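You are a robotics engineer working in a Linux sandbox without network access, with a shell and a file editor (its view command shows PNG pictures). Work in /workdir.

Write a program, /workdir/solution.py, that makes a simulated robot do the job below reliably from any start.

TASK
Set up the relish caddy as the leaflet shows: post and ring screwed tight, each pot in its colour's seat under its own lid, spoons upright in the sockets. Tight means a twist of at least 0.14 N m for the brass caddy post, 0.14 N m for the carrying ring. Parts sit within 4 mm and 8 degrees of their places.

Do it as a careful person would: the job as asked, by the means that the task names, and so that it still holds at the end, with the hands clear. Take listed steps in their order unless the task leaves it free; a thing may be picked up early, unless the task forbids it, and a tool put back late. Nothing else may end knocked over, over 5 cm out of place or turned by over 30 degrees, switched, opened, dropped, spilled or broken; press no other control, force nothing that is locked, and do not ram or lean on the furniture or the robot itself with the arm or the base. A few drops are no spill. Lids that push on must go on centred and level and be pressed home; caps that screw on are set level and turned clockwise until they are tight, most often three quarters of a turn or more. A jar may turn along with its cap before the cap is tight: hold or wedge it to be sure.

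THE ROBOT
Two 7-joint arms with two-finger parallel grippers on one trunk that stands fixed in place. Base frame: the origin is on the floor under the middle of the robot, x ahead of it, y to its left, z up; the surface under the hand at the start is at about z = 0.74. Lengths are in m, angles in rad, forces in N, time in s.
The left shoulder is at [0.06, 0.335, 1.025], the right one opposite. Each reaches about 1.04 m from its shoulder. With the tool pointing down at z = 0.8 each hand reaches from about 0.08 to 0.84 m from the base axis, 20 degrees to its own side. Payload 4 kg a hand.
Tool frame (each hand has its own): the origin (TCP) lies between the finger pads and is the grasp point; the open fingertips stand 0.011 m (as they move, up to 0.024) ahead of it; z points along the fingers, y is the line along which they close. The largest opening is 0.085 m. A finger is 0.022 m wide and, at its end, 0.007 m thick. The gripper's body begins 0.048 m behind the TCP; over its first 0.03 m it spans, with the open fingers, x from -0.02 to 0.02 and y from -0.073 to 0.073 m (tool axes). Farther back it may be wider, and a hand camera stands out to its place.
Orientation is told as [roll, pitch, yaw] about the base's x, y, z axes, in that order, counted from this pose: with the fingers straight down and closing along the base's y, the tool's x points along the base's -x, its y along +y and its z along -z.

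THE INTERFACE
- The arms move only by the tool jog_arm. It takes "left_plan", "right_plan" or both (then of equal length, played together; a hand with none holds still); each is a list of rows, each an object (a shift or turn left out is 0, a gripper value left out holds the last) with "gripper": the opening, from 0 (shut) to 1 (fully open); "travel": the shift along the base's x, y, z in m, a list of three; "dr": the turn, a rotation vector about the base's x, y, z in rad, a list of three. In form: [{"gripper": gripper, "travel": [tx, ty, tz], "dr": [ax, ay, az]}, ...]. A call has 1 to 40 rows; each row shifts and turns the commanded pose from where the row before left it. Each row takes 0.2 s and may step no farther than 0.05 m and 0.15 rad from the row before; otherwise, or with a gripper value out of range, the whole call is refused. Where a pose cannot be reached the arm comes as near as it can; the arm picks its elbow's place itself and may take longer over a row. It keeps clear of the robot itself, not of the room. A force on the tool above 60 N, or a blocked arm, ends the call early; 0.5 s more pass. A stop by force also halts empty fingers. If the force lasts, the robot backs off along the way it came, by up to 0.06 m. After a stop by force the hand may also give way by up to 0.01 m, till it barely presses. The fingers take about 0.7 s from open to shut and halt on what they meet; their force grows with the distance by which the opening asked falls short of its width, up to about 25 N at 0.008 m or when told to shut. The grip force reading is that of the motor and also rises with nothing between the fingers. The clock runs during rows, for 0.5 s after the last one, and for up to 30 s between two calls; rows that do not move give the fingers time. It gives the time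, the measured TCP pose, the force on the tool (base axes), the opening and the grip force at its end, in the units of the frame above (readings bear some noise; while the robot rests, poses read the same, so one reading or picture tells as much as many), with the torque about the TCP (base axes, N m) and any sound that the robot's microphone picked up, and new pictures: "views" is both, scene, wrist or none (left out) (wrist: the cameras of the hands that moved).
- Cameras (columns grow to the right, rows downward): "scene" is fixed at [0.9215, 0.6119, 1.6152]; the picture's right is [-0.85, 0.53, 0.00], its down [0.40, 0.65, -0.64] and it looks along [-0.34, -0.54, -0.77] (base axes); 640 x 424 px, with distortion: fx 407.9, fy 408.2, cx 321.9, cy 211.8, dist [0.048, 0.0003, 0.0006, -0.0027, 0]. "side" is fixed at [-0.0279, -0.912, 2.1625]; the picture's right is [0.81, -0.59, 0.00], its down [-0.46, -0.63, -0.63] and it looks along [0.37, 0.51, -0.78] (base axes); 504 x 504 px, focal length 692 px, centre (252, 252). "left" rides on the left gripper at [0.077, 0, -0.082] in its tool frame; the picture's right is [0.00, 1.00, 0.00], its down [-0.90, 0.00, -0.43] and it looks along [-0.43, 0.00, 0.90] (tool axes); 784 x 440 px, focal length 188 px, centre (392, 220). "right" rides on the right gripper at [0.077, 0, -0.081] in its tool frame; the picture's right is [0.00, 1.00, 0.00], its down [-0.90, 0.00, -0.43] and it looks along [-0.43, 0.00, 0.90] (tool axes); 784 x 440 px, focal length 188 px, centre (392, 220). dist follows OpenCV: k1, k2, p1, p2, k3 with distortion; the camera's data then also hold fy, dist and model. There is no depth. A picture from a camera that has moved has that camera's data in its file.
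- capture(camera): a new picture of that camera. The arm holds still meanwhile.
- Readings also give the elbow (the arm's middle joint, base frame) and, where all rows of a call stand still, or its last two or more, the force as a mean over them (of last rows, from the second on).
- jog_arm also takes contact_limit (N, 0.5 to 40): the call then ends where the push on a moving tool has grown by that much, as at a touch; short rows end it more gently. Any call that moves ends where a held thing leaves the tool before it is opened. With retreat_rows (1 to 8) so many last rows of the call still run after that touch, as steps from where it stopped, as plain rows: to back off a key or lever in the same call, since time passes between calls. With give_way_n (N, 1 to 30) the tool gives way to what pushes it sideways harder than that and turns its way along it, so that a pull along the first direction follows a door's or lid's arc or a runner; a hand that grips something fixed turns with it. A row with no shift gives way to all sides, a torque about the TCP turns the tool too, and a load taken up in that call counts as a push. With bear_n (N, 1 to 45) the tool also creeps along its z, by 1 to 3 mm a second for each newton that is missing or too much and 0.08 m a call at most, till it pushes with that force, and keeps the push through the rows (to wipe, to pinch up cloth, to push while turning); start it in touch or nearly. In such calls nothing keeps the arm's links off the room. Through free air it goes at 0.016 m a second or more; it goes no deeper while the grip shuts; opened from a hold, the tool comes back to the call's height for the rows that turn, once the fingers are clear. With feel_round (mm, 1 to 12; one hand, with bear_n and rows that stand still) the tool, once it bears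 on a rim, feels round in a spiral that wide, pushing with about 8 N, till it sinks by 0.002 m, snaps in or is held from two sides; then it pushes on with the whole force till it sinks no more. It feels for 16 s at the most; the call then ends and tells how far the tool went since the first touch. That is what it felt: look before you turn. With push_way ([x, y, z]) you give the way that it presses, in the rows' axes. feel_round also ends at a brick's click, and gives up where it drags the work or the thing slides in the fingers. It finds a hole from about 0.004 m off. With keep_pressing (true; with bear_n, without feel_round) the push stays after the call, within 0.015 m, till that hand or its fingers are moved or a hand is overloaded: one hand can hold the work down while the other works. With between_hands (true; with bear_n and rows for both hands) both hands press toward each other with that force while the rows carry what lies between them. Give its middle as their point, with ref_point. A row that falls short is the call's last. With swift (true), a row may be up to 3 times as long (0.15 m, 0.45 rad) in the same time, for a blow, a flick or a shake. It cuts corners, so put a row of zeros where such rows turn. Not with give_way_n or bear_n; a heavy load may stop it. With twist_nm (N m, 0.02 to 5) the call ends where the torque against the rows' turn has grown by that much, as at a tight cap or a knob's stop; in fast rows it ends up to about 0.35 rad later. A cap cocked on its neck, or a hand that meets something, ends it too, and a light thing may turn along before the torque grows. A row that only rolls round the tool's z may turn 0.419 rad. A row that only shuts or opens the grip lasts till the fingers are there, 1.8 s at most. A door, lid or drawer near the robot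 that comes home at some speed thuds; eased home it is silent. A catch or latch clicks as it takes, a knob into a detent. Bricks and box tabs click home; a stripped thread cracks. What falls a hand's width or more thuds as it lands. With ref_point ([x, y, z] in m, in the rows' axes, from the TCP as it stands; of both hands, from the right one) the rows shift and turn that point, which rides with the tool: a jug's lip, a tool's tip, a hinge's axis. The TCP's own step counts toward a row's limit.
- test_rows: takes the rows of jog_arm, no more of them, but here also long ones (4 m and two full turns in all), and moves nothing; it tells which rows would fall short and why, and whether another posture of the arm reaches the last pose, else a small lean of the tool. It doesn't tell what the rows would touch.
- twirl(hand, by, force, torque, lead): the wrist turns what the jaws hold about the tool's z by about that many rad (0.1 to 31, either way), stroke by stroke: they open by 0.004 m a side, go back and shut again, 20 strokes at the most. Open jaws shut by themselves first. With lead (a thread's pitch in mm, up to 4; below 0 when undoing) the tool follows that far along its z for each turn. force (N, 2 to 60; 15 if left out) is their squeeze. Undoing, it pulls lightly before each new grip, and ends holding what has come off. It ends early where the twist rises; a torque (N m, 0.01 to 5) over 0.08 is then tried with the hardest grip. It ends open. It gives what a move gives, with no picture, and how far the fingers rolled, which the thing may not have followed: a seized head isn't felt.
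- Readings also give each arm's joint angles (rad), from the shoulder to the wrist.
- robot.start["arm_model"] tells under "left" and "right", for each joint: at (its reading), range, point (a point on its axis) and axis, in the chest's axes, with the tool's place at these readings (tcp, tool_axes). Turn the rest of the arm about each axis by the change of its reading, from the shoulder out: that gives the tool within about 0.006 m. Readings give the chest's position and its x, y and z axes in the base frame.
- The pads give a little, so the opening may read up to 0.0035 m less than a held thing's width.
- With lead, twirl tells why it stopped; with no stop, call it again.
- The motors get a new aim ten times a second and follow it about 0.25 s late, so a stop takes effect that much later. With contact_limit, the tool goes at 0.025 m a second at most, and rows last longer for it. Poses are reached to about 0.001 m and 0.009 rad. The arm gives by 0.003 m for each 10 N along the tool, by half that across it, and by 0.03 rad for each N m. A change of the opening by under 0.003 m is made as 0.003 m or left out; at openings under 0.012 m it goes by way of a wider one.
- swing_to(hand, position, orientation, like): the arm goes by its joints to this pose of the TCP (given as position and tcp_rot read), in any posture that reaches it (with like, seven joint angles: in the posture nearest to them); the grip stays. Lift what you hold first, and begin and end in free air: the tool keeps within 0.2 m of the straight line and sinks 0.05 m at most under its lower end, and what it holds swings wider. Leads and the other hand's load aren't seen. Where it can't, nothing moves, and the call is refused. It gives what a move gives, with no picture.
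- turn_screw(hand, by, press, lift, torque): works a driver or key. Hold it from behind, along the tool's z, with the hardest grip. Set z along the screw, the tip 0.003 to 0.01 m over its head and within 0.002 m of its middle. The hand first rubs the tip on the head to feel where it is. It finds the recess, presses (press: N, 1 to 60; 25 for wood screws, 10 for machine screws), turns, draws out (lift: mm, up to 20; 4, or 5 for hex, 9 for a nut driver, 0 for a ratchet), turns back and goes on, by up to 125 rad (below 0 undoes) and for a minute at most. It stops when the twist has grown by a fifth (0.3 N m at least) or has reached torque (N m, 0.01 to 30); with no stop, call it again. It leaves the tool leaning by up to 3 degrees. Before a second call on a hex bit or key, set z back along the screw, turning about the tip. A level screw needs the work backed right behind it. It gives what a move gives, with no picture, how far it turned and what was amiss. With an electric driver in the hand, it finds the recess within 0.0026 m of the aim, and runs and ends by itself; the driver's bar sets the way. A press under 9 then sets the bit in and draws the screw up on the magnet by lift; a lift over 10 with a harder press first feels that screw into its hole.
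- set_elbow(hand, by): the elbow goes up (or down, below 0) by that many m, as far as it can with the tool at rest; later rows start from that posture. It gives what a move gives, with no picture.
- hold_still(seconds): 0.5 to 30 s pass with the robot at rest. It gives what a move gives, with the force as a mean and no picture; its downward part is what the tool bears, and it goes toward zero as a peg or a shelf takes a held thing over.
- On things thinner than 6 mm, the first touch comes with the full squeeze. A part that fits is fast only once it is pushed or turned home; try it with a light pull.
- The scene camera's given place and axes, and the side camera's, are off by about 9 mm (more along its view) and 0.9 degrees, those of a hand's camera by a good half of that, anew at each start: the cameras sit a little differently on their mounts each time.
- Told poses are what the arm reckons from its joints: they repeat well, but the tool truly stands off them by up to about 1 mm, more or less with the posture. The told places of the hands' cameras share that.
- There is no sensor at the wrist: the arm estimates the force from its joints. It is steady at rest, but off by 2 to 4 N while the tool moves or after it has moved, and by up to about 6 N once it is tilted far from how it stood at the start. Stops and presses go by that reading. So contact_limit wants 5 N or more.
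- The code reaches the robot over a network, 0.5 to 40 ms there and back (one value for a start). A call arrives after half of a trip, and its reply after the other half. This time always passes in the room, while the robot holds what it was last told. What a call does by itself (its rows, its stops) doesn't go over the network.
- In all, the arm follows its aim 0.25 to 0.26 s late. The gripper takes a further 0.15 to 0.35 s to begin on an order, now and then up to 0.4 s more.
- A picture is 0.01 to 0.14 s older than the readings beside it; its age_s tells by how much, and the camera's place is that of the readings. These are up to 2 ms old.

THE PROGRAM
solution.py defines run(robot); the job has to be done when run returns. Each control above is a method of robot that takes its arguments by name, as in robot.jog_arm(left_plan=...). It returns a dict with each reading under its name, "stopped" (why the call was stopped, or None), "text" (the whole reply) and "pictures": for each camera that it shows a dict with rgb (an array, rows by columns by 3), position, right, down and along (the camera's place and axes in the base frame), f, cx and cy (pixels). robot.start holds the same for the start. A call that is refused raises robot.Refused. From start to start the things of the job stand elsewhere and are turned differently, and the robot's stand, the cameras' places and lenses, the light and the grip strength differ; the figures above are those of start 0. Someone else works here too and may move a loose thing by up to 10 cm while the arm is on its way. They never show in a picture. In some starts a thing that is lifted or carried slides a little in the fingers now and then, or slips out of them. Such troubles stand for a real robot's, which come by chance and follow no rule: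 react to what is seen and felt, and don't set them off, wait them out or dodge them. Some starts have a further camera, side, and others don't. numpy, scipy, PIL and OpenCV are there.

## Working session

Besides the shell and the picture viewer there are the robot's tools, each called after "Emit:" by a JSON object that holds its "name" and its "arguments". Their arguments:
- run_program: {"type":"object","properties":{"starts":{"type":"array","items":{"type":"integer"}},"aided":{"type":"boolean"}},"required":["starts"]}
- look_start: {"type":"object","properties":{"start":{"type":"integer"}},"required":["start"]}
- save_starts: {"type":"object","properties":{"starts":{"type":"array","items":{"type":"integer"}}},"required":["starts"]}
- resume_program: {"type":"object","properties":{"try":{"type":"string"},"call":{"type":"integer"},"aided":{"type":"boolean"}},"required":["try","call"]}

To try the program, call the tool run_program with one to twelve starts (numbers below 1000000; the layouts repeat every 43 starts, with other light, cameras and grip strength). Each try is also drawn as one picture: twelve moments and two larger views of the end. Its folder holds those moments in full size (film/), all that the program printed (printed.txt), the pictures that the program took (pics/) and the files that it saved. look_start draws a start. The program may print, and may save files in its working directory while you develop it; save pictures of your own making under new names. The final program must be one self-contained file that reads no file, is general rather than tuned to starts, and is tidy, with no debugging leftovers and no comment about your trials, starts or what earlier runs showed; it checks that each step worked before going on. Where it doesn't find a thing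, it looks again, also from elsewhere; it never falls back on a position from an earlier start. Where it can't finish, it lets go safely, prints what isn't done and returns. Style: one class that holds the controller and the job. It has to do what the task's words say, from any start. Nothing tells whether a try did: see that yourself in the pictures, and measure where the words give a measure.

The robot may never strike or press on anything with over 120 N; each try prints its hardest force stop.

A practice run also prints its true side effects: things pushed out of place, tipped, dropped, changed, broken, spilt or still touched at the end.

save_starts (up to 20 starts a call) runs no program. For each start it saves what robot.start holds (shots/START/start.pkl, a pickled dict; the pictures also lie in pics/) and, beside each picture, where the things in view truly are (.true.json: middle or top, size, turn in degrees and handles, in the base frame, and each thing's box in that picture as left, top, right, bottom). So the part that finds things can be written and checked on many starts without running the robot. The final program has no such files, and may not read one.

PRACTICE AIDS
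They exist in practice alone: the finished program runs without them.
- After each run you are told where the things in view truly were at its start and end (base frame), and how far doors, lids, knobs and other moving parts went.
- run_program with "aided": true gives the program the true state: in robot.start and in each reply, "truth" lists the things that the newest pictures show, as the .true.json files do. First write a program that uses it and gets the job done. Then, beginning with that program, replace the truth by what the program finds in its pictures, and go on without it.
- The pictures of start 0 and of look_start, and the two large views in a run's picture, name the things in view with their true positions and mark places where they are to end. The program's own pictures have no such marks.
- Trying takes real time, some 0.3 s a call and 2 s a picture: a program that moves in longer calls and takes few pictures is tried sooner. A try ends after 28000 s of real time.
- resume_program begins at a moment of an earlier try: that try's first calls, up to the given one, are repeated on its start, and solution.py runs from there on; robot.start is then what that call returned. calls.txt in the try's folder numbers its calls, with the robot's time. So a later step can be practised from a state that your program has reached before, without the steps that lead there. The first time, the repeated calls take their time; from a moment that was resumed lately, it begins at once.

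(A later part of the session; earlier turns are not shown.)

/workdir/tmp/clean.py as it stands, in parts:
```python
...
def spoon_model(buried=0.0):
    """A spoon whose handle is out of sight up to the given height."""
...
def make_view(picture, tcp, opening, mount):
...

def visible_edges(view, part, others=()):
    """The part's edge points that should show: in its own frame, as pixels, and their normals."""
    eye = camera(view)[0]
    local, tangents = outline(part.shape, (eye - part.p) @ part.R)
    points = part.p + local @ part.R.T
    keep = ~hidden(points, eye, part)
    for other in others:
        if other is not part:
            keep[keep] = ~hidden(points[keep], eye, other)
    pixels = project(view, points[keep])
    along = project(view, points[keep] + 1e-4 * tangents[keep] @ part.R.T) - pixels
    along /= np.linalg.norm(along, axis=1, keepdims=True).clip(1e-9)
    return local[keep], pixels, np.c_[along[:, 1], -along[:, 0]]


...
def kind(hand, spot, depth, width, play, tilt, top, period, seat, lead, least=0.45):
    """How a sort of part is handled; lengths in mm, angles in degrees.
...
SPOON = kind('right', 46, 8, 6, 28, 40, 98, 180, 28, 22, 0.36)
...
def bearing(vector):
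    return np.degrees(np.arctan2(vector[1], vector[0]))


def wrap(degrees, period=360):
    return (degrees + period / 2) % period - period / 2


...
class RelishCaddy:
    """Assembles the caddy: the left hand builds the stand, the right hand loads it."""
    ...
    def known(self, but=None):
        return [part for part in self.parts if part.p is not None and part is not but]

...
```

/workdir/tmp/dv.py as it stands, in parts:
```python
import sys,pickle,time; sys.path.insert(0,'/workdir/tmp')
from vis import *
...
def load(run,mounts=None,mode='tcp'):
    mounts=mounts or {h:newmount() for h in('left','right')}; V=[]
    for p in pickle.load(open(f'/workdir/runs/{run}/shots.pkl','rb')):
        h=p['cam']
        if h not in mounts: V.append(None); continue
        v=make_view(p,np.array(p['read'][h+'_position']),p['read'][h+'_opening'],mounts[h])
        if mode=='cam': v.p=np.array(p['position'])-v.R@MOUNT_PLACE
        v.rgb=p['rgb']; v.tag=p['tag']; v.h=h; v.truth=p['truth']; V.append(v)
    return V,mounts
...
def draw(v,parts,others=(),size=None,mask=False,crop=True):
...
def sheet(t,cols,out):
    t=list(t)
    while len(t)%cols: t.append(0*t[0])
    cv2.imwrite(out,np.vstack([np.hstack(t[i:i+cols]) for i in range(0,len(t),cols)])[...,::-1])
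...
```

Emit:
{"name": "run_program", "arguments": {"starts": [1,17,6,32], "aided": true}}

```text
start 1: the program ran to its end; ended at 748 s after 400 calls; force stops 0; side effects: none; picture: runs/014_start1/film.png
truly, at the start (base frame, m): caddy foot middle [0.62, 0.114, 0.773], turned 83.0 degrees; caddy turntable middle [0.602, 0.451, 0.761], turned -51.0 degrees; red relish pot middle [0.627, -0.189, 0.771], turned -91.0 degrees; red pot lid middle [0.539, -0.111, 0.759], turned -91.0 degrees; green relish pot middle [0.631, -0.037, 0.771], turned -91.0 degrees; green pot lid middle [0.536, -0.263, 0.759], turned -91.0 degrees; yellow relish pot middle [0.626, -0.265, 0.771], turned -91.0 degrees; yellow pot lid middle [0.541, -0.035, 0.759], turned -91.0 degrees; blue relish pot middle [0.629, -0.113, 0.771], turned -91.0 degrees; blue pot lid middle [0.537, -0.187, 0.759], turned -91.0 degrees; relish spoon middle [0.712, -0.063, 0.793], turned -91.0 degrees; relish spoon middle [0.711, -0.123, 0.793], turned -91.0 degrees; relish spoon middle [0.71, -0.183, 0.793], turned -91.0 degrees; relish spoon middle [0.709, -0.243, 0.793], turned -91.0 degrees; brass caddy post middle [0.687, 0.307, 0.791], turned -86.0 degrees; carrying ring middle [0.537, 0.297, 0.771], turned -86.0 degrees
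truly, at the end (base frame, m): caddy foot middle [0.62, 0.114, 0.773], turned 83.0 degrees; caddy turntable middle [0.62, 0.113, 0.777], turned -23.0 degrees; red relish pot middle [0.564, 0.092, 0.795], turned -77.0 degrees; red pot lid middle [0.564, 0.093, 0.831], turned -73.0 degrees; green relish pot middle [0.642, 0.057, 0.795], turned 18.0 degrees; green pot lid middle [0.641, 0.057, 0.831], turned 15.0 degrees; yellow relish pot middle [0.677, 0.135, 0.795], turned 101.0 degrees; yellow pot lid middle [0.677, 0.134, 0.831], turned 105.0 degrees; blue relish pot middle [0.599, 0.169, 0.795], turned -166.0 degrees; blue pot lid middle [0.6, 0.169, 0.831], turned -163.0 degrees; relish spoon middle [0.696, 0.078, 0.817], turned 39.0 degrees; relish spoon middle [0.65, 0.192, 0.817], turned 123.0 degrees; relish spoon middle [0.71, -0.183, 0.793], turned -91.0 degrees; relish spoon middle [0.709, -0.243, 0.793], turned -91.0 degrees; brass caddy post middle [0.62, 0.114, 0.843], turned 173.0 degrees; carrying ring middle [0.62, 0.114, 0.909], turned 110.0 degrees
33 651s   lower stop [0.2 0.1 0.3] F [0.8, 0.2, 2.8] o 0.0059
335 654s confirm spoon 2
336 654s      track turntable ok 0.46/0.65/0.48 d1.6 err[1.7 1.9 0.5] dyaw 1.3
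336 654s      seen spoon 2 0.69/0.90/0.74 d3.6  err[4.5 3.9 -0.0] tilt 0.6/true 0 dyaw -8.5
336 654s present
344 668s      track turntable ok 0.61/0.99/0.52 d1.7 err[0.9 0.4 0.5] dyaw 0.1
344 668s pick spoon 1
346 671s      NOTHING spoon 1
346 671s find_again spoon 1
346 671s      seek spoon 1 ok 0.56/0.97/1.00 d61.1 err[2.4 1.5 0.0] dyaw -7.2
348 674s      track spoon 1 ok 0.64/0.97/1.00 d2.0 err[0.5 0.7 0.0] dyaw -6.7
348 674s      seek spoon 3 ok 0.65/0.97/1.00 d60.2 err[0.4 0.7 0.0] dyaw -4.7
348 674s      seek spoon 4 ok 0.66/0.97/1.00 d60.2 err[0.4 0.7 0.0] dyaw -4.8
351 680s      track spoon 1 ok 0.62/0.97/1.00 d0.2 err[0.6 0.5 0.0] dyaw -9.5
354 684s set_in spoon 1
356 687s      measure_load spoon 1 ok 0.65/0.80/0.31 d1.0 err[0.8 0.4 -0.2] dyaw -9.8
356 687s      track turntable ok 0.57/0.68/0.49 d0.3 err[1.1 0.5 0.5] dyaw 0.1
361 694s   lower stop [0.5 -0.5 0.5] F [0.5, -0.4, 3.3] o 0.0059
363 696s confirm spoon 1
364 696s      track turntable NOT 0.50/0.56/0.51 d0.2 err[1.1 0.5 0.5] dyaw -0.9
364 696s      seen spoon 1 0.62/0.84/0.74 d1.3  err[1.5 1.7 -0.0] tilt 0.8/true 3 dyaw -4.9
364 696s present
372 711s      track turntable ok 0.55/0.99/0.51 d0.6 err[1.8 0.3 0.5] dyaw -0.7
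372 711s pick spoon 3
374 714s      track spoon 3 NOT 0.21/0.97/0.49 d1.6 err[2.4 120.7 0.0] dyaw -4.7
374 714s find_again spoon 3
374 714s      seek spoon 3 ok 0.65/0.97/0.48 d76.3 err[78.7 118.7 -0.0] dyaw -83.1
376 717s      track spoon 3 ok 0.74/0.97/0.77 d14.6 err[64.1 118.7 -0.0] dyaw -86.6
376 717s      seek spoon 4 ok 0.68/0.97/0.53 d90.8 err[93.2 119.0 -4.0] dyaw -76.4
378 719s      track spoon 3 ok 0.63/0.97/1.00 d6.4 err[57.7 118.3 -0.0] dyaw -89.8
381 723s      track spoon 3 ok 0.47/0.97/0.99 d10.4 err[47.3 119.1 -0.0] dyaw 89.7
384 726s      track spoon 3 ok 0.75/0.97/1.00 d9.0 err[56.3 118.3 -0.0] dyaw 89.4
387 730s      track spoon 3 ok 0.47/0.97/1.00 d8.6 err[47.7 119.3 -0.0] dyaw 89.2
390 733s      track spoon 3 ok 0.72/0.97/1.00 d8.3 err[56.0 118.5 -0.0] dyaw 88.4
393 738s      track spoon 3 ok 0.54/0.97/0.97 d9.0 err[47.0 119.0 -0.0] dyaw 88.2
396 741s      track spoon 3 ok 0.67/0.97/1.00 d7.3 err[54.2 118.2 -0.0] dyaw 88.4
399 746s      track spoon 3 ok 0.49/0.97/1.00 d7.8 err[46.5 118.9 -0.0] dyaw 87.7
Stopped: could not take hold of the spoon 3
Not done: spoon 3, spoon 4
real 1112 cpu 49

start 17: the program ran to its end; ended at 797 s after 428 calls; force stops 0; side effects: none; picture: runs/014_start17/film.png
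truly, at the start (base frame, m): caddy foot middle [0.723, 0.068, 0.773], turned -21.0 degrees; caddy turntable middle [0.632, 0.419, 0.761], turned -42.0 degrees; red relish pot middle [0.68, -0.257, 0.771], turned -88.0 degrees; red pot lid middle [0.587, -0.185, 0.759], turned -88.0 degrees; green relish pot middle [0.674, -0.106, 0.771], turned -88.0 degrees; green pot lid middle [0.593, -0.337, 0.759], turned -88.0 degrees; yellow relish pot middle [0.683, -0.333, 0.771], turned -88.0 degrees; yellow pot lid middle [0.584, -0.109, 0.759], turned -88.0 degrees; blue relish pot middle [0.677, -0.182, 0.771], turned -88.0 degrees; blue pot lid middle [0.59, -0.261, 0.759], turned -88.0 degrees; relish spoon middle [0.757, -0.126, 0.793], turned -88.0 degrees; relish spoon middle [0.759, -0.186, 0.793], turned -88.0 degrees; relish spoon middle [0.762, -0.246, 0.793], turned -88.0 degrees; relish spoon middle [0.764, -0.306, 0.793], turned -88.0 degrees; brass caddy post middle [0.738, 0.289, 0.791], turned -77.0 degrees; carrying ring middle [0.592, 0.256, 0.771], turned -77.0 degrees
truly, at the end (base frame, m): caddy foot middle [0.69, 0.07, 0.773], turned -26.0 degrees; caddy turntable middle [0.69, 0.069, 0.777], turned -29.0 degrees; red relish pot middle [0.632, 0.054, 0.795], turned -81.0 degrees; red pot lid middle [0.633, 0.055, 0.831], turned -76.0 degrees; green relish pot middle [0.706, 0.011, 0.795], turned 16.0 degrees; green pot lid middle [0.705, 0.011, 0.831], turned 14.0 degrees; yellow relish pot middle [0.748, 0.085, 0.795], turned 102.0 degrees; yellow pot lid middle [0.748, 0.084, 0.831], turned 106.0 degrees; blue relish pot middle [0.675, 0.127, 0.795], turned -169.0 degrees; blue pot lid middle [0.675, 0.127, 0.831], turned -165.0 degrees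; relish spoon middle [0.765, 0.032, 0.817], turned 35.0 degrees; relish spoon middle [0.729, 0.145, 0.817], turned 117.0 degrees; relish spoon middle [0.762, -0.246, 0.793], turned -88.0 degrees; relish spoon middle [0.764, -0.306, 0.793], turned -88.0 degrees; brass caddy post middle [0.69, 0.07, 0.843], turned -176.0 degrees; carrying ring middle [0.69, 0.07, 0.909], turned 114.0 degrees
3
367 704s      seen spoon 2 0.67/0.90/0.75 d0.7  err[0.8 1.5 -0.0] tilt 1.0/true 1 dyaw -2.0
367 704s present
375 719s      track turntable ok 0.60/0.99/0.49 d0.4 err[-0.2 0.8 0.5] dyaw 0.0
375 719s pick spoon 4
377 722s      NOTHING spoon 4
377 722s find_again spoon 4
377 722s      seek spoon 4 ok 0.53/0.97/1.00 d61.0 err[1.1 1.1 -0.0] dyaw -3.6
379 724s      track spoon 4 ok 0.68/0.97/1.00 d2.1 err[-0.7 -0.0 -0.0] dyaw -0.9
379 724s      seek spoon 1 ok 0.69/0.97/1.00 d59.9 err[-0.7 -0.0 0.0] dyaw -2.3
379 724s      seek spoon 3 ok 0.68/0.97/1.00 d59.9 err[-0.7 -0.0 -0.0] dyaw -2.7
382 731s      track spoon 4 ok 0.66/0.92/0.80 d0.6 err[-1.3 -0.1 -0.0] dyaw -0.9
385 734s set_in spoon 4
387 737s      measure_load spoon 4 ok 0.62/0.80/0.30 d1.5 err[-0.6 1.2 0.1] dyaw -1.3
387 737s      track turntable ok 0.54/0.60/0.50 d0.4 err[-0.4 0.5 0.5] dyaw -0.0
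389 741s   lower free [0.5 0.4 0.0] F [-0.6, 0.2, 4.5] o 0.006
391 745s confirm spoon 4
392 745s      track turntable ok 0.50/0.61/0.50 d0.5 err[-0.9 0.3 0.5] dyaw 0.9
392 745s      seen spoon 4 0.61/0.97/0.75 d4.5  err[2.1 3.7 -0.0] tilt 0.5/true 0 dyaw -0.8
392 745s present
400 760s      track turntable ok 0.60/0.99/0.49 d1.3 err[0.2 0.7 0.5] dyaw 0.1
400 760s pick spoon 1
402 763s      NOTHING spoon 1
402 763s find_again spoon 1
402 763s      seek spoon 1 ok 0.64/0.97/1.00 d54.3 err[41.5 -137.4 -24.0] tilt 0.0/true 4 dyaw -15.8
404 765s      track spoon 1 ok 0.49/0.97/1.00 d12.2 err[49.7 -128.3 -24.0] tilt 0.0/true 4 dyaw -29.7
404 765s      seek spoon 3 ok 0.76/0.97/0.47 d78.8 err[64.4 -129.0 -28.0] tilt 0.0/true 4 dyaw -45.3
406 768s      track spoon 1 ok 0.62/0.97/1.00 d2.7 err[50.5 -130.9 -24.0] tilt 0.0/true 4 dyaw -38.0
409 772s      track spoon 1 ok 0.56/0.96/0.77 d9.2 err[41.3 -130.6 -24.0] tilt 0.0/true 4 dyaw -34.4
412 775s      track spoon 1 ok 0.70/0.97/1.00 d8.0 err[49.2 -131.7 -24.0] tilt 0.0/true 4 dyaw -35.5
415 780s      track spoon 1 ok 0.64/0.96/0.77 d9.9 err[39.3 -131.2 -24.0] tilt 0.0/true 4 dyaw -35.5
418 783s      track spoon 1 ok 0.73/0.97/1.00 d7.8 err[47.0 -131.7 -24.0] tilt 0.0/true 4 dyaw -36.3
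421 787s      track spoon 1 ok 0.62/0.96/0.77 d6.9 err[40.2 -131.3 -24.0] tilt 0.0/true 4 dyaw -36.1
424 791s      track spoon 1 ok 0.66/0.97/1.00 d5.1 err[45.3 -131.6 -24.0] tilt 0.0/true 4 dyaw -35.9
427 795s      track spoon 1 ok 0.64/0.96/0.77 d6.7 err[38.7 -131.3 -24.0] tilt 0.0/true 4 dyaw -35.8
Stopped: could not take hold of the spoon 1
Not done: spoon 1, spoon 3
real 1211 cpu 46

start 6: the program ran to its end; ended at 772 s after 412 calls; force stops 0; side effects: none; picture: runs/014_start6/film.png
truly, at the start (base frame, m): caddy foot middle [0.641, 0.051, 0.773], turned 24.0 degrees; caddy turntable middle [0.638, 0.374, 0.761], turned -47.0 degrees; red relish pot middle [0.682, -0.311, 0.771], turned -87.0 degrees; red pot lid middle [0.588, -0.24, 0.759], turned -87.0 degrees; green relish pot middle [0.674, -0.159, 0.771], turned -87.0 degrees; green pot lid middle [0.596, -0.392, 0.759], turned -87.0 degrees; yellow relish pot middle [0.686, -0.387, 0.771], turned -87.0 degrees; yellow pot lid middle [0.584, -0.164, 0.759], turned -87.0 degrees; blue relish pot middle [0.678, -0.235, 0.771], turned -87.0 degrees; blue pot lid middle [0.592, -0.316, 0.759], turned -87.0 degrees; relish spoon middle [0.757, -0.179, 0.793], turned -87.0 degrees; relish spoon middle [0.76, -0.239, 0.793], turned -87.0 degrees; relish spoon middle [0.764, -0.299, 0.793], turned -87.0 degrees; relish spoon middle [0.767, -0.358, 0.793], turned -87.0 degrees; brass caddy post middle [0.734, 0.236, 0.791], turned -82.0 degrees; carrying ring middle [0.585, 0.215, 0.771], turned -82.0 degrees
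truly, at the end (base frame, m): caddy turntable middle [0.642, 0.051, 0.777], turned -28.0 degrees; red relish pot middle [0.584, 0.034, 0.795], turned -78.0 degrees; red pot lid middle [0.584, 0.035, 0.831], turned -74.0 degrees; green relish pot middle [0.658, -0.007, 0.795], turned 18.0 degrees; green pot lid middle [0.657, -0.007, 0.831], turned 15.0 degrees; yellow relish pot middle [0.7, 0.067, 0.795], turned 103.0 degrees; yellow pot lid middle [0.699, 0.066, 0.831], turned 112.0 degrees; blue relish pot middle [0.625, 0.109, 0.795], turned -166.0 degrees; blue pot lid middle [0.625, 0.109, 0.831], turned -164.0 degrees; relish spoon middle [0.718, 0.013, 0.817], turned 38.0 degrees; relish spoon middle [0.68, 0.128, 0.817], turned 141.0 degrees; relish spoon middle [0.764, -0.299, 0.793], turned -87.0 degrees; relish spoon middle [0.767, -0.358, 0.793], turned -87.0 degrees; brass caddy post middle [0.641, 0.051, 0.843], turned 173.0 degrees; carrying ring middle [0.641, 0.051, 0.909], turned 106.0 degrees; relish tray middle [0.665, -0.274, 0.753], turned -87.0 degrees
urntable ok 0.46/0.98/0.49 d1.7 err[0.9 0.4 0.5] dyaw -1.8
345 677s pick spoon 1
347 680s      NOTHING spoon 1
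347 680s find_again spoon 1
347 680s      seek spoon 1 ok 0.53/0.97/1.00 d62.6 err[1.7 3.0 0.0] dyaw -1.6
349 682s      track spoon 1 ok 0.60/0.97/1.00 d2.0 err[0.6 1.3 0.0] dyaw -6.6
349 682s      seek spoon 2 ok 0.59/0.97/0.96 d60.8 err[0.8 1.2 -0.0] dyaw 0.3
349 682s      seek spoon 3 ok 0.60/0.97/0.94 d60.8 err[0.7 1.2 -0.0] dyaw -0.2
352 689s      track spoon 1 ok 0.56/0.97/0.91 d2.6 err[-1.7 0.4 -0.0] dyaw -2.7
355 692s set_in spoon 1
357 696s      measure_load spoon 1 ok 0.66/0.80/0.30 d0.5 err[-1.4 -1.7 0.5] dyaw -3.2
357 696s      track turntable NOT 0.50/0.56/0.51 d1.6 err[0.9 0.4 0.5] dyaw -1.8
361 702s   lower stop [-0.2 -0.5 20.1] F [1.0, -1.6, -2.6] o 0.0061
364 705s      measure_load spoon 1 ok 0.68/0.80/0.30 d1.1 err[-0.4 -0.1 0.7] tilt 0.7/true 0 dyaw -3.8
364 705s      track turntable ok 0.50/0.60/0.50 d1.6 err[-0.6 -0.3 0.5] dyaw -0.3
366 709s   lower stop [-0.2 0.3 1.1] F [-1.5, -2.4, 3.4] o 0.0061
368 712s confirm spoon 1
369 712s      track turntable ok 0.48/0.60/0.50 d0.2 err[-0.6 -0.4 0.5] dyaw -0.1
369 712s      seen spoon 1 0.55/0.90/0.75 d4.2  err[3.5 2.3 -0.0] tilt 1.9/true 2 dyaw -6.3
369 712s present
377 726s      track turntable ok 0.55/0.93/0.51 d0.9 err[-0.6 -0.3 0.5] dyaw -0.1
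377 726s pick spoon 2
379 729s      NOTHING spoon 2
379 729s find_again spoon 2
379 729s      seek spoon 2 ok 0.47/0.97/0.90 d59.2 err[44.8 151.2 -0.0] dyaw -56.3
381 731s      track spoon 2 ok 0.47/0.97/1.00 d8.8 err[52.0 156.2 -0.0] dyaw -65.4
381 731s      seek spoon 3 ok 0.55/0.97/0.45 d71.7 err[55.4 157.5 -4.0] dyaw 86.6
384 736s      track spoon 2 ok 0.52/0.97/0.89 d10.1 err[42.0 157.1 -0.0] dyaw -85.7
387 739s      track spoon 2 ok 0.65/0.97/1.00 d9.0 err[51.0 157.2 -0.0] dyaw 89.5
390 744s      track spoon 2 ok 0.56/0.97/0.86 d14.4 err[36.6 157.5 -0.0] dyaw 87.6
393 747s      track spoon 2 ok 0.57/0.97/1.00 d3.5 err[40.1 157.4 -0.0] dyaw -83.3
396 751s      track spoon 2 ok 0.60/0.97/0.91 d6.4 err[33.7 157.6 -0.0] dyaw 87.6
399 754s      track spoon 2 ok 0.52/0.97/1.00 d1.4 err[35.1 157.7 -0.0] dyaw -82.7
402 759s      track spoon 2 ok 0.61/0.97/0.88 d8.5 err[26.7 157.4 -0.0] dyaw 88.5
405 762s      track spoon 2 ok 0.51/0.97/1.00 d3.9 err[30.6 157.5 -0.0] dyaw 88.6
408 767s      track spoon 2 ok 0.63/0.97/0.91 d4.9 err[25.7 157.6 -0.0] dyaw 87.8
Stopped: could not take hold of the spoon 2
Not done: spoon 2, spoon 3
real 1162 cpu 47

start 32: the program ran to its end; ended at 809 s after 452 calls; force stops 0; side effects: none; picture: runs/014_start32/film.png
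truly, at the start (base frame, m): caddy foot middle [0.649, 0.237, 0.773], turned 145.0 degrees; caddy turntable middle [0.606, 0.578, 0.761], turned -52.0 degrees; red relish pot middle [0.629, -0.093, 0.771], turned -90.0 degrees; red pot lid middle [0.539, -0.017, 0.759], turned -90.0 degrees; green relish pot middle [0.629, 0.059, 0.771], turned -90.0 degrees; green pot lid middle [0.539, -0.169, 0.759], turned -90.0 degrees; yellow relish pot middle [0.629, -0.169, 0.771], turned -90.0 degrees; yellow pot lid middle [0.539, 0.059, 0.759], turned -90.0 degrees; blue relish pot middle [0.629, -0.017, 0.771], turned -90.0 degrees; blue pot lid middle [0.539, -0.093, 0.759], turned -90.0 degrees; relish spoon middle [0.712, 0.034, 0.793], turned -90.0 degrees; relish spoon middle [0.711, -0.026, 0.793], turned -90.0 degrees; relish spoon middle [0.711, -0.086, 0.793], turned -90.0 degrees; relish spoon middle [0.711, -0.146, 0.793], turned -90.0 degrees; brass caddy post middle [0.689, 0.432, 0.791], turned -87.0 degrees; carrying ring middle [0.539, 0.424, 0.771], turned -87.0 degrees
truly, at the end (base frame, m): caddy foot middle [0.648, 0.237, 0.773], turned 143.0 degrees; caddy turntable middle [0.649, 0.237, 0.777], turned 72.0 degrees; red relish pot middle [0.675, 0.183, 0.795], turned 19.0 degrees; red pot lid middle [0.674, 0.182, 0.831], turned 23.0 degrees; green relish pot middle [0.703, 0.263, 0.795], turned 108.0 degrees; green pot lid middle [0.703, 0.262, 0.831], turned 110.0 degrees; yellow relish pot middle [0.622, 0.291, 0.795], turned -155.0 degrees; yellow pot lid middle [0.623, 0.291, 0.831], turned -157.0 degrees; blue relish pot middle [0.595, 0.21, 0.795], turned -71.0 degrees; blue pot lid middle [0.596, 0.211, 0.831], turned -67.0 degrees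; relish spoon middle [0.731, 0.213, 0.817], turned 38.0 degrees; relish spoon middle [0.566, 0.261, 0.817], turned -119.0 degrees; relish spoon middle [0.678, 0.316, 0.817], turned 128.0 degrees; relish spoon middle [0.711, -0.145, 0.793], turned -90.0 degrees; brass caddy post middle [0.648, 0.237, 0.843], turned 172.0 degrees; carrying ring middle [0.648, 0.237, 0.909], turned 109.0 degrees

383 708s      track turntable ok 0.56/0.60/0.49 d0.5 err[-0.6 -0.1 0.5] dyaw -0.4
388 715s   lower stop [0.4 0.4 0.5] F [0.9, -0.2, 1.5] o 0.0059
390 718s confirm spoon 2
391 718s      track turntable NOT 0.48/0.56/0.50 d0.4 err[-0.6 -1.1 0.5] dyaw -0.4
391 718s      seen spoon 2 0.60/0.97/0.74 d1.5  err[-0.5 1.2 -0.0] tilt 1.7/true 3 dyaw 6.5
391 718s present
399 732s      track turntable ok 0.59/0.93/0.51 d0.6 err[-0.5 -0.6 0.5] dyaw -0.2
399 732s pick spoon 3
401 735s      track spoon 3 NOT 0.21/0.97/0.80 d9.7 err[-1.6 -60.2 -0.0] dyaw -5.8
401 735s find_again spoon 3
401 735s      seek spoon 3 ok 0.51/0.97/1.00 d60.9 err[0.8 0.6 -0.0] dyaw -11.6
403 738s      track spoon 3 ok 0.64/0.97/1.00 d1.7 err[-0.8 0.0 0.0] dyaw -10.2
403 738s      seek spoon 4 ok 0.64/0.97/1.00 d60.3 err[-0.9 0.1 -0.0] dyaw -9.3
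406 744s      track spoon 3 ok 0.70/0.97/0.87 d1.4 err[-2.1 -0.3 -0.0] dyaw -10.4
409 747s set_in spoon 3
411 750s      measure_load spoon 3 ok 0.79/0.80/0.31 d1.0 err[-1.3 -1.0 0.6] dyaw -10.5
411 750s      track turntable ok 0.53/0.65/0.50 d0.1 err[-0.4 -0.6 0.5] dyaw -0.3
413 754s   lower free [0.5 -0.3 -0.2] F [-1.4, -2.5, 7.1] o 0.0059
415 757s confirm spoon 3
416 757s      track turntable ok 0.49/0.65/0.51 d0.8 err[-0.8 0.1 0.5] dyaw -0.9
416 757s      seen spoon 3 0.60/0.97/0.74 d4.7  err[2.9 3.9 -0.0] tilt 0.5/true 1 dyaw -6.9
416 757s present
424 774s      track turntable ok 0.55/0.93/0.49 d0.8 err[-0.2 -0.5 0.5] dyaw -0.0
424 774s pick spoon 4
426 776s      track spoon 4 NOT 0.13/0.97/1.00 d1.0 err[0.1 180.1 -0.0] dyaw -9.3
426 776s find_again spoon 4
426 776s      seek spoon 4 ok 0.51/0.97/1.00 d62.3 err[53.4 148.1 -4.0] dyaw 89.4
428 779s      track spoon 4 ok 0.72/0.97/1.00 d6.4 err[50.5 142.3 -4.0] dyaw 81.1
431 783s      track spoon 4 ok 0.55/0.97/0.86 d11.4 err[39.3 140.7 -4.0] dyaw -88.3
434 786s      track spoon 4 ok 0.58/0.97/1.00 d9.4 err[48.6 140.5 -4.0] dyaw -83.4
437 791s      track spoon 4 ok 0.53/0.97/0.86 d9.5 err[39.2 140.4 -4.0] dyaw -86.2
440 794s      track spoon 4 ok 0.63/0.97/1.00 d9.5 err[48.6 141.0 -4.0] dyaw -80.9
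443 799s      track spoon 4 ok 0.52/0.97/0.83 d10.5 err[38.2 140.5 -4.0] dyaw -88.0
446 802s      track spoon 4 ok 0.62/0.97/1.00 d10.5 err[48.7 140.5 -4.0] dyaw 79.4
448 803s      track spoon 4 ok 0.57/0.97/1.00 d1.3 err[50.0 140.4 -4.0] dyaw 80.8
451 808s      track spoon 4 ok 0.54/0.97/0.83 d10.9 err[39.1 140.4 -4.0] dyaw -87.7
Stopped: could not take hold of the spoon 4
Not done: spoon 4
real 1295 cpu 51
```

```bash
cd /workdir; cat > tmp/dig.py <<'E'
import sys,re,glob
lim=float(sys.argv[2]) if len(sys.argv)>2 else 2.2
for d in sorted(glob.glob('/workdir/runs/%s*'%sys.argv[1])):
    print('==',d.split('/')[-1])
    for l in open(d+'/printed.txt'):
        l=l.rstrip(); show=False
        m=re.search(r'err\[([^\]]*)\]',l)
        if m and max(abs(float(x)) for x in m.group(1).split())>lim and not (' seek ' in l and int(l.split()[0])<25): show=True
        m=re.search(r'lower \w+ \[([^\]]*)\]',l)
        if m and abs(float(m.group(1).split()[2]))>1.6 and 'foot' not in l: show=True
        if re.search(r'NOT|find_again|calibrate|recover|stand_up|put_down|SLID|lower stop None',l) or not re.match(r'\d+ \d+s',l): show=True
        if 'torque grew' in l: show=False
        if 'SHORT' in l: show=True
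        if show: print(re.sub(r' +',' ',l)[:150])
E
python3 tmp/dig.py 014 | grep -v "spoon"
```

```text
== 014_start1
17 29s calibrate right True [5.3 1.9 -10.3] [ 0.03 -0.09 -0.14] err[0.7 0.1 0.5]
32 84s calibrate left True [-0.7 -1.4 -6.8] [0.45 0.29 0.43] err[-0.5 -0.4 0.5] dyaw -0.1
 | 83 twirl fingers rolled: 0.035 | strokes: 2 | stopped: the twist at the wrist rose to the torque asked for
96 250s measure_load ring NOT 0.45/0.99/0.31 d0.9 err[0.2 -1.3 0.6] dyaw -0.0
 | 128 twirl fingers rolled: 0.035 | strokes: 2 | stopped: the twist at the wrist rose to the torque asked for
147 392s track red pot ok 0.73/0.70/1.00 d1.5 err[3.0 0.2 0.5]
271 565s seen red lid 0.50/0.89/1.00 d2.6 err[2.4 0.6 0.5]
319 630s seen yellow lid 0.57/0.92/1.00 d1.9 err[3.1 1.5 0.5]
364 696s track turntable NOT 0.50/0.56/0.51 d0.2 err[1.1 0.5 0.5] dyaw -0.9
real 1112 cpu 49
== 014_start17
17 30s calibrate right True [-3.5 1.1 11.2] [-0.21 -0.24 0.42] err[-0.1 0.7 0.5]
30 78s calibrate left True [-2.0 3.7 -3.3] [0.8 0.05 0.1 ] err[-0.7 -0.3 0.5] dyaw -0.1
 | 99 twirl fingers rolled: 0.803 | strokes: 1
103 250s SHORT left [0.2 0.5 -0.5] [0.48, 1.08, 0.325, 0.649, -0.288, 1.44, -2.021] o 0.0256
 | 104 twirl fingers rolled: 0.017 | strokes: 2 | stopped: the twist at the wrist rose to the torque asked for
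117 285s measure_load ring NOT 0.60/0.98/0.23 d0.4 err[0.6 -0.3 1.4] dyaw -0.9
151 393s SHORT left [-0.1 0.3 -0.1] [0.37, 1.065, -0.098, 0.476, 0.086, 1.602, 0.668] o 0.0056
 | 152 twirl fingers rolled: 0.035 | strokes: 2 | stopped: the twist at the wrist rose to the torque asked for
300 614s seen red lid 0.48/0.97/1.00 d2.3 err[2.8 0.8 0.5]
349 680s seen yellow lid 0.61/0.96/1.00 d2.8 err[2.4 0.9 0.5]
real 1211 cpu 46
== 014_start32
17 30s calibrate right True [1.0 -3.9 -0.2] [ 0.31 0.27 -0.27] err[0.1 -0.4 0.5]
30 78s calibrate left True [-6.2 1.7 6.2] [ 0.15 0.01 -0.35] err[-0.7 1.0 0.5] dyaw 0.2
 | 41 jog_arm stopped in row 5 (left hand): the held thing left the tool; the commanded pose is now the measured one
41 94s SHORT left [43.2 -338.2 -24.1] [-0.731, 0.932, -0.702, 1.124, 0.576, 1.272, 2.55] o 0.0
42 94s find_again turntable
 | 94 twirl fingers rolled: 0.017 | strokes: 2 | stopped: the twist at the wrist rose to the torque asked for
107 258s measure_load ring NOT 0.35/0.99/0.36 d0.7 err[-0.3 1.0 0.6] dyaw 0.1
 | 139 twirl fingers rolled: 0.035 | strokes: 2 | stopped: the twist at the wrist rose to the torque asked for
344 656s lower stop [0.4 1.1 20.0] F [-0.4, -1.4, 4.4] o 0.0059
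352 664s lower stop [0.2 2.3 14.5] F [3.0, 1.4, 0.6] o 0.0059
391 718s track turntable NOT 0.48/0.56/0.50 d0.4 err[-0.6 -1.1 0.5] dyaw -0.4
real 1295 cpu 51
== 014_start6
18 45s calibrate right True [-3.9 -2.3 0.6] [ 0.23 -0.26 -0.27] err[-0.2 -0.2 0.5]
31 89s calibrate left True [-6.8 0.1 8.9] [0.1 0.68 0.14] err[-0.1 -0.4 0.5] dyaw 0.1
 | 88 twirl fingers rolled: 0.0 | strokes: 2 | stopped: the twist at the wrist rose to the torque asked for
101 256s measure_load ring NOT 0.54/0.99/0.23 d0.6 err[-0.1 -1.2 0.6] dyaw -2.5
 | 133 twirl fingers rolled: 0.017 | strokes: 2 | stopped: the twist at the wrist rose to the torque asked for
268 566s track turntable NOT 0.42/0.76/0.43 d2.0 err[0.5 -0.4 0.5] dyaw 0.2
276 575s seen red lid 0.42/0.93/1.00 d2.5 err[2.7 0.4 0.5]
289 595s track blue lid ok 0.60/0.82/0.83 d2.1 err[2.5 0.2 0.0]
357 696s track turntable NOT 0.50/0.56/0.51 d1.6 err[0.9 0.4 0.5] dyaw -1.8
361 702s lower stop [-0.2 -0.5 20.1] F [1.0, -1.6, -2.6] o 0.0061
real 1162 cpu 47
```

```bash
cd /workdir; sed -n '/^3[0-9] /,/^6[0-9] /p' runs/014_start32/printed.txt | cut -c1-170 | head -40; grep -n "^33[0-9] \|^34[0-9] \|^35[0-9] \|^36[0-9] " runs/014_start32/printed.txt | cut -c1-150; sed -n 38,46p runs/014_start32/calls.txt | cut -c1-200; grep "measure_load" runs/014_start32/printed.txt | cut -c1-150
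```

```text
30 78s calibrate left True [-6.2 1.7 6.2] [ 0.15  0.01 -0.35]  err[-0.7 1.0 0.5] dyaw 0.2
30 78s settle_foot
32 82s      track foot ok 0.66/0.99/0.93 d0.4 err[-0.3 1.4 0.5]
32 82s pick turntable
34 85s      track turntable ok 0.76/0.99/0.90 d0.2 err[-0.6 1.0 0.5] dyaw 0.1
37 88s      track turntable ok 0.69/0.99/0.75 d0.2 err[-0.4 1.1 0.5] dyaw 0.2
40 92s set_in turntable
   | 41 jog_arm stopped in row 5 (left hand): the held thing left the tool; the commanded pose is now the measured one
41 94s   SHORT left [43.2 -338.2 -24.1] [-0.731, 0.932, -0.702, 1.124, 0.576, 1.272, 2.55] o 0.0
42 94s find_again turntable
42 94s      seek turntable ok 0.77/1.00/0.89 d101.1 err[-0.8 1.4 0.5] dyaw 0.3
42 94s pick turntable
44 97s      track turntable ok 0.75/0.99/0.90 d0.3 err[-1.0 1.2 0.5] dyaw 0.2
47 100s      track turntable ok 0.68/0.99/0.74 d0.2 err[-0.9 1.3 0.5] dyaw 0.4
50 103s set_in turntable
52 108s      measure_load turntable ok 0.69/0.99/0.66 d0.6 err[-0.4 1.1 0.8] dyaw -0.1
54 114s   lower stop [0.1 0.1 0.3] F [0.9, -1.4, -1.4] o 0.0279
56 116s confirm turntable
57 116s      track turntable ok 0.72/0.99/0.89 d0.2 err[-0.5 1.4 0.5] dyaw -0.1
57 116s      seen turntable 0.72/0.99/0.89 d0.0  err[-0.5 1.4 0.5] dyaw -0.1
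57 116s pick post
59 119s      track post ok 0.65/0.99/1.00 d0.4 err[-0.4 1.2 0.0]
62 123s      track post ok 0.70/0.99/1.00 d0.4 err[-0.2 1.5 0.0]
160:331 638s confirm yellow lid
161:332 638s      track turntable ok 0.58/0.74/0.49 d0.2 err[-0.6 -0.9 0.5] dyaw 0.4
162:332 638s      seen yellow lid 0.54/0.86/1.00 d2.0  err[1.3 0.4 0.5]
163:332 638s present
164:332 638s pick spoon 1
165:334 641s      track spoon 1 ok 0.68/0.97/0.70 d0.8 err[-0.6 0.0 -0.0] dyaw 3.4
166:337 646s      track spoon 1 ok 0.60/0.97/0.70 d4.8 err[4.1 0.9 -0.0] dyaw 12.9
167:340 649s set_in spoon 1
168:342 653s      measure_load spoon 1 ok 0.80/0.80/0.33 d1.7 err[1.5 1.8 -1.9] tilt 0.1/true 1 dyaw 7.6
169:342 653s      track turntable ok 0.54/0.59/0.50 d0.5 err[-0.5 -1.4 0.5] dyaw 0.2
170:344 656s   lower stop [0.4 1.1 20.0] F [-0.4, -1.4, 4.4] o 0.0059
171:347 659s      measure_load spoon 1 ok 0.78/0.80/0.33 d0.6 err[0.6 0.6 -1.5] tilt 0.1/true 3 dyaw 6.5
172:347 659s      track turntable ok 0.51/0.60/0.49 d0.7 err[-0.3 -0.7 0.5] dyaw 0.1
173:352 664s   lower stop [0.2 2.3 14.5] F [3.0, 1.4, 0.6] o 0.0059
174:355 667s      measure_load spoon 1 ok 0.82/0.80/0.33 d0.6 err[0.8 1.5 -1.8] tilt 0.5/true 1 dyaw 4.5
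175:355 667s      track turntable ok 0.53/0.60/0.52 d1.0 err[-0.7 -0.6 0.5] dyaw -0.1
176:360 673s   lower free [0.7 2.9 -1.6] F [1.4, 1.6, 3.9] o 0.0059
177:362 676s confirm spoon 1
178:363 676s      track turntable ok 0.51/0.60/0.50 d0.4 err[-0.0 -0.7 0.5] dyaw -0.6
179:363 676s      seen spoon 1 0.72/0.97/0.74 d1.4  err[0.7 0.3 -0.0] dyaw 3.7
180:363 676s present
38 88.9 s jog_arm
39 90.9 s jog_arm
40 92.2 s jog_arm
41 93.5 s jog_arm
42 93.5 s capture
43 97.1 s jog_arm
44 97.1 s capture
45 98.0 s jog_arm
46 99.9 s jog_arm
52 108s      measure_load turntable ok 0.69/0.99/0.66 d0.6 err[-0.4 1.1 0.8] dyaw -0.1
67 135s      measure_load post ok 0.54/0.99/0.74 d0.5 err[0.8 1.1 -0.2]
107 258s      measure_load ring NOT 0.35/0.99/0.36 d0.7 err[-0.3 1.0 0.6] dyaw 0.1
163 406s      measure_load red pot ok 0.78/0.65/0.78 d0.8 err[-0.4 0.0 0.5] tilt 0.6/true 0
189 443s      measure_load blue pot ok 0.78/0.71/0.78 d1.0 err[0.1 0.3 0.3]
214 481s      measure_load yellow pot ok 0.80/0.75/0.78 d2.4 err[-0.5 -0.3 0.0] tilt 0.2/true 1
237 514s      measure_load green pot ok 0.77/0.51/0.77 d2.1 err[-0.4 0.3 -0.3] tilt 0.4/true 1
254 535s      measure_load green lid ok 0.56/0.87/0.70 d1.6 err[1.3 -0.3 -1.0]
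278 567s      measure_load red lid ok 0.56/0.97/0.68 d0.5 err[-0.7 -0.2 0.5]
301 599s      measure_load blue lid ok 0.58/0.99/0.70 d0.2 err[-0.1 -0.4 -0.2]
324 630s      measure_load yellow lid ok 0.62/0.99/0.70 d0.3 err[-0.3 -0.1 -0.6]
342 653s      measure_load spoon 1 ok 0.80/0.80/0.33 d1.7 err[1.5 1.8 -1.9] tilt 0.1/true 1 dyaw 7.6
347 659s      measure_load spoon 1 ok 0.78/0.80/0.33 d0.6 err[0.6 0.6 -1.5] tilt 0.1/true 3 dyaw 6.5
355 667s      measure_load spoon 1 ok 0.82/0.80/0.33 d0.6 err[0.8 1.5 -1.8] tilt 0.5/true 1 dyaw 4.5
383 708s      measure_load spoon 2 ok 0.76/0.80/0.31 d0.9 err[-0.8 -0.5 0.0] dyaw 4.9
411 750s      measure_load spoon 3 ok 0.79/0.80/0.31 d1.0 err[-1.3 -1.0 0.6] dyaw -10.5
```

```bash
cd /workdir
cat > tmp/dw.py <<'E'
import sys,pickle; sys.path.insert(0,'/workdir/tmp')
from clean import *
from dv import draw,sheet
import dv,clean
for k in('visible_edges','cells'): setattr(dv,k,getattr(clean,k))
class FR: 
    start={'left_position':[0,0,0],'right_position':[0,0,0],'left_tcp_rot':[0,0,0],'right_tcp_rot':[0,0,0]}
TRUE = {'foot': 'caddy foot', 'turntable': 'caddy turntable', 'post': 'brass caddy post', 'ring': 'carrying ring'}
def tname(n): return TRUE.get(n) or ('relish spoon' if 'spoon' in n else n.replace(' pot', ' relish pot').replace(' lid', ' pot lid'))
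def shots(run): return {s['n']:s for s in pickle.load(open(f'/workdir/runs/{run}/shots.pkl','rb'))}
def scene(s):
    job=RelishCaddy(FR); pic=dict(s['pic']); pic['rgb']=cv2.imdecode(pic['rgb'],1)
    v=make_view(pic,s['tcp'],s['opening'],Record(**s['mount'])); v.rgb=pic['rgb']; v.truth=s['truth']
    for p,(n,q,R,m) in zip(job.parts,s['parts']):
        p.p,p.R,p.mounted=q,R,m
        if p.kind is SPOON and q is not None and q[2]>0.75: p.shape=spoon_model()
    return job,v
def err(v,part,m=None):
    m=m or part; T=[t for t in v.truth if t['name']==tname(part.name)]
    if not T: return None
    c=m.p+m.R[:,2]*part.kind.top/2; t=min(T,key=lambda t:np.linalg.norm(c-t['centre']))
    return np.round(np.r_[(c-t['centre'])*1000,wrap(bearing(m.R[:,0])-t['yaw'],part.kind.period or 360)*bool(part.kind.period)],1)
def byname(job,n): return [p for p in job.parts if p.name==n][0]
E
cat > tmp/t5.py <<'E'
from dw import *
S=shots('014_start6'); t=[]
job,v=scene(S[357]); t.append(draw(v,[job.turntable,byname(job,'spoon 1')],job.known(),640))
job,v=scene(S[352]); t.append(draw(v,[byname(job,'spoon 1')],job.known(),640))
sheet(t,2,'a.png'); print(S[352]['truth'][-3:])
E
cd tmp; python3 t5.py
```

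```text
[{'name': 'relish spoon', 'centre': [0.767, -0.358, 0.793], 'size': [0.021, 0.007, 0.098], 'yaw': -87.0, 'tilt': 0, 'foot_top_z': [0.744, 0.842]}, {'name': 'brass caddy post', 'centre': [0.641, 0.051, 0.843], 'size': [0.026, 0.026, 0.094], 'yaw': 173.0, 'tilt': 0, 'foot_top_z': [0.796, 0.89]}, {'name': 'carrying ring', 'centre': [0.641, 0.051, 0.909], 'size': [0.044, 0.016, 0.055], 'yaw': 106.0, 'tilt': 0, 'foot_top_z': [0.881, 0.936]}]
```

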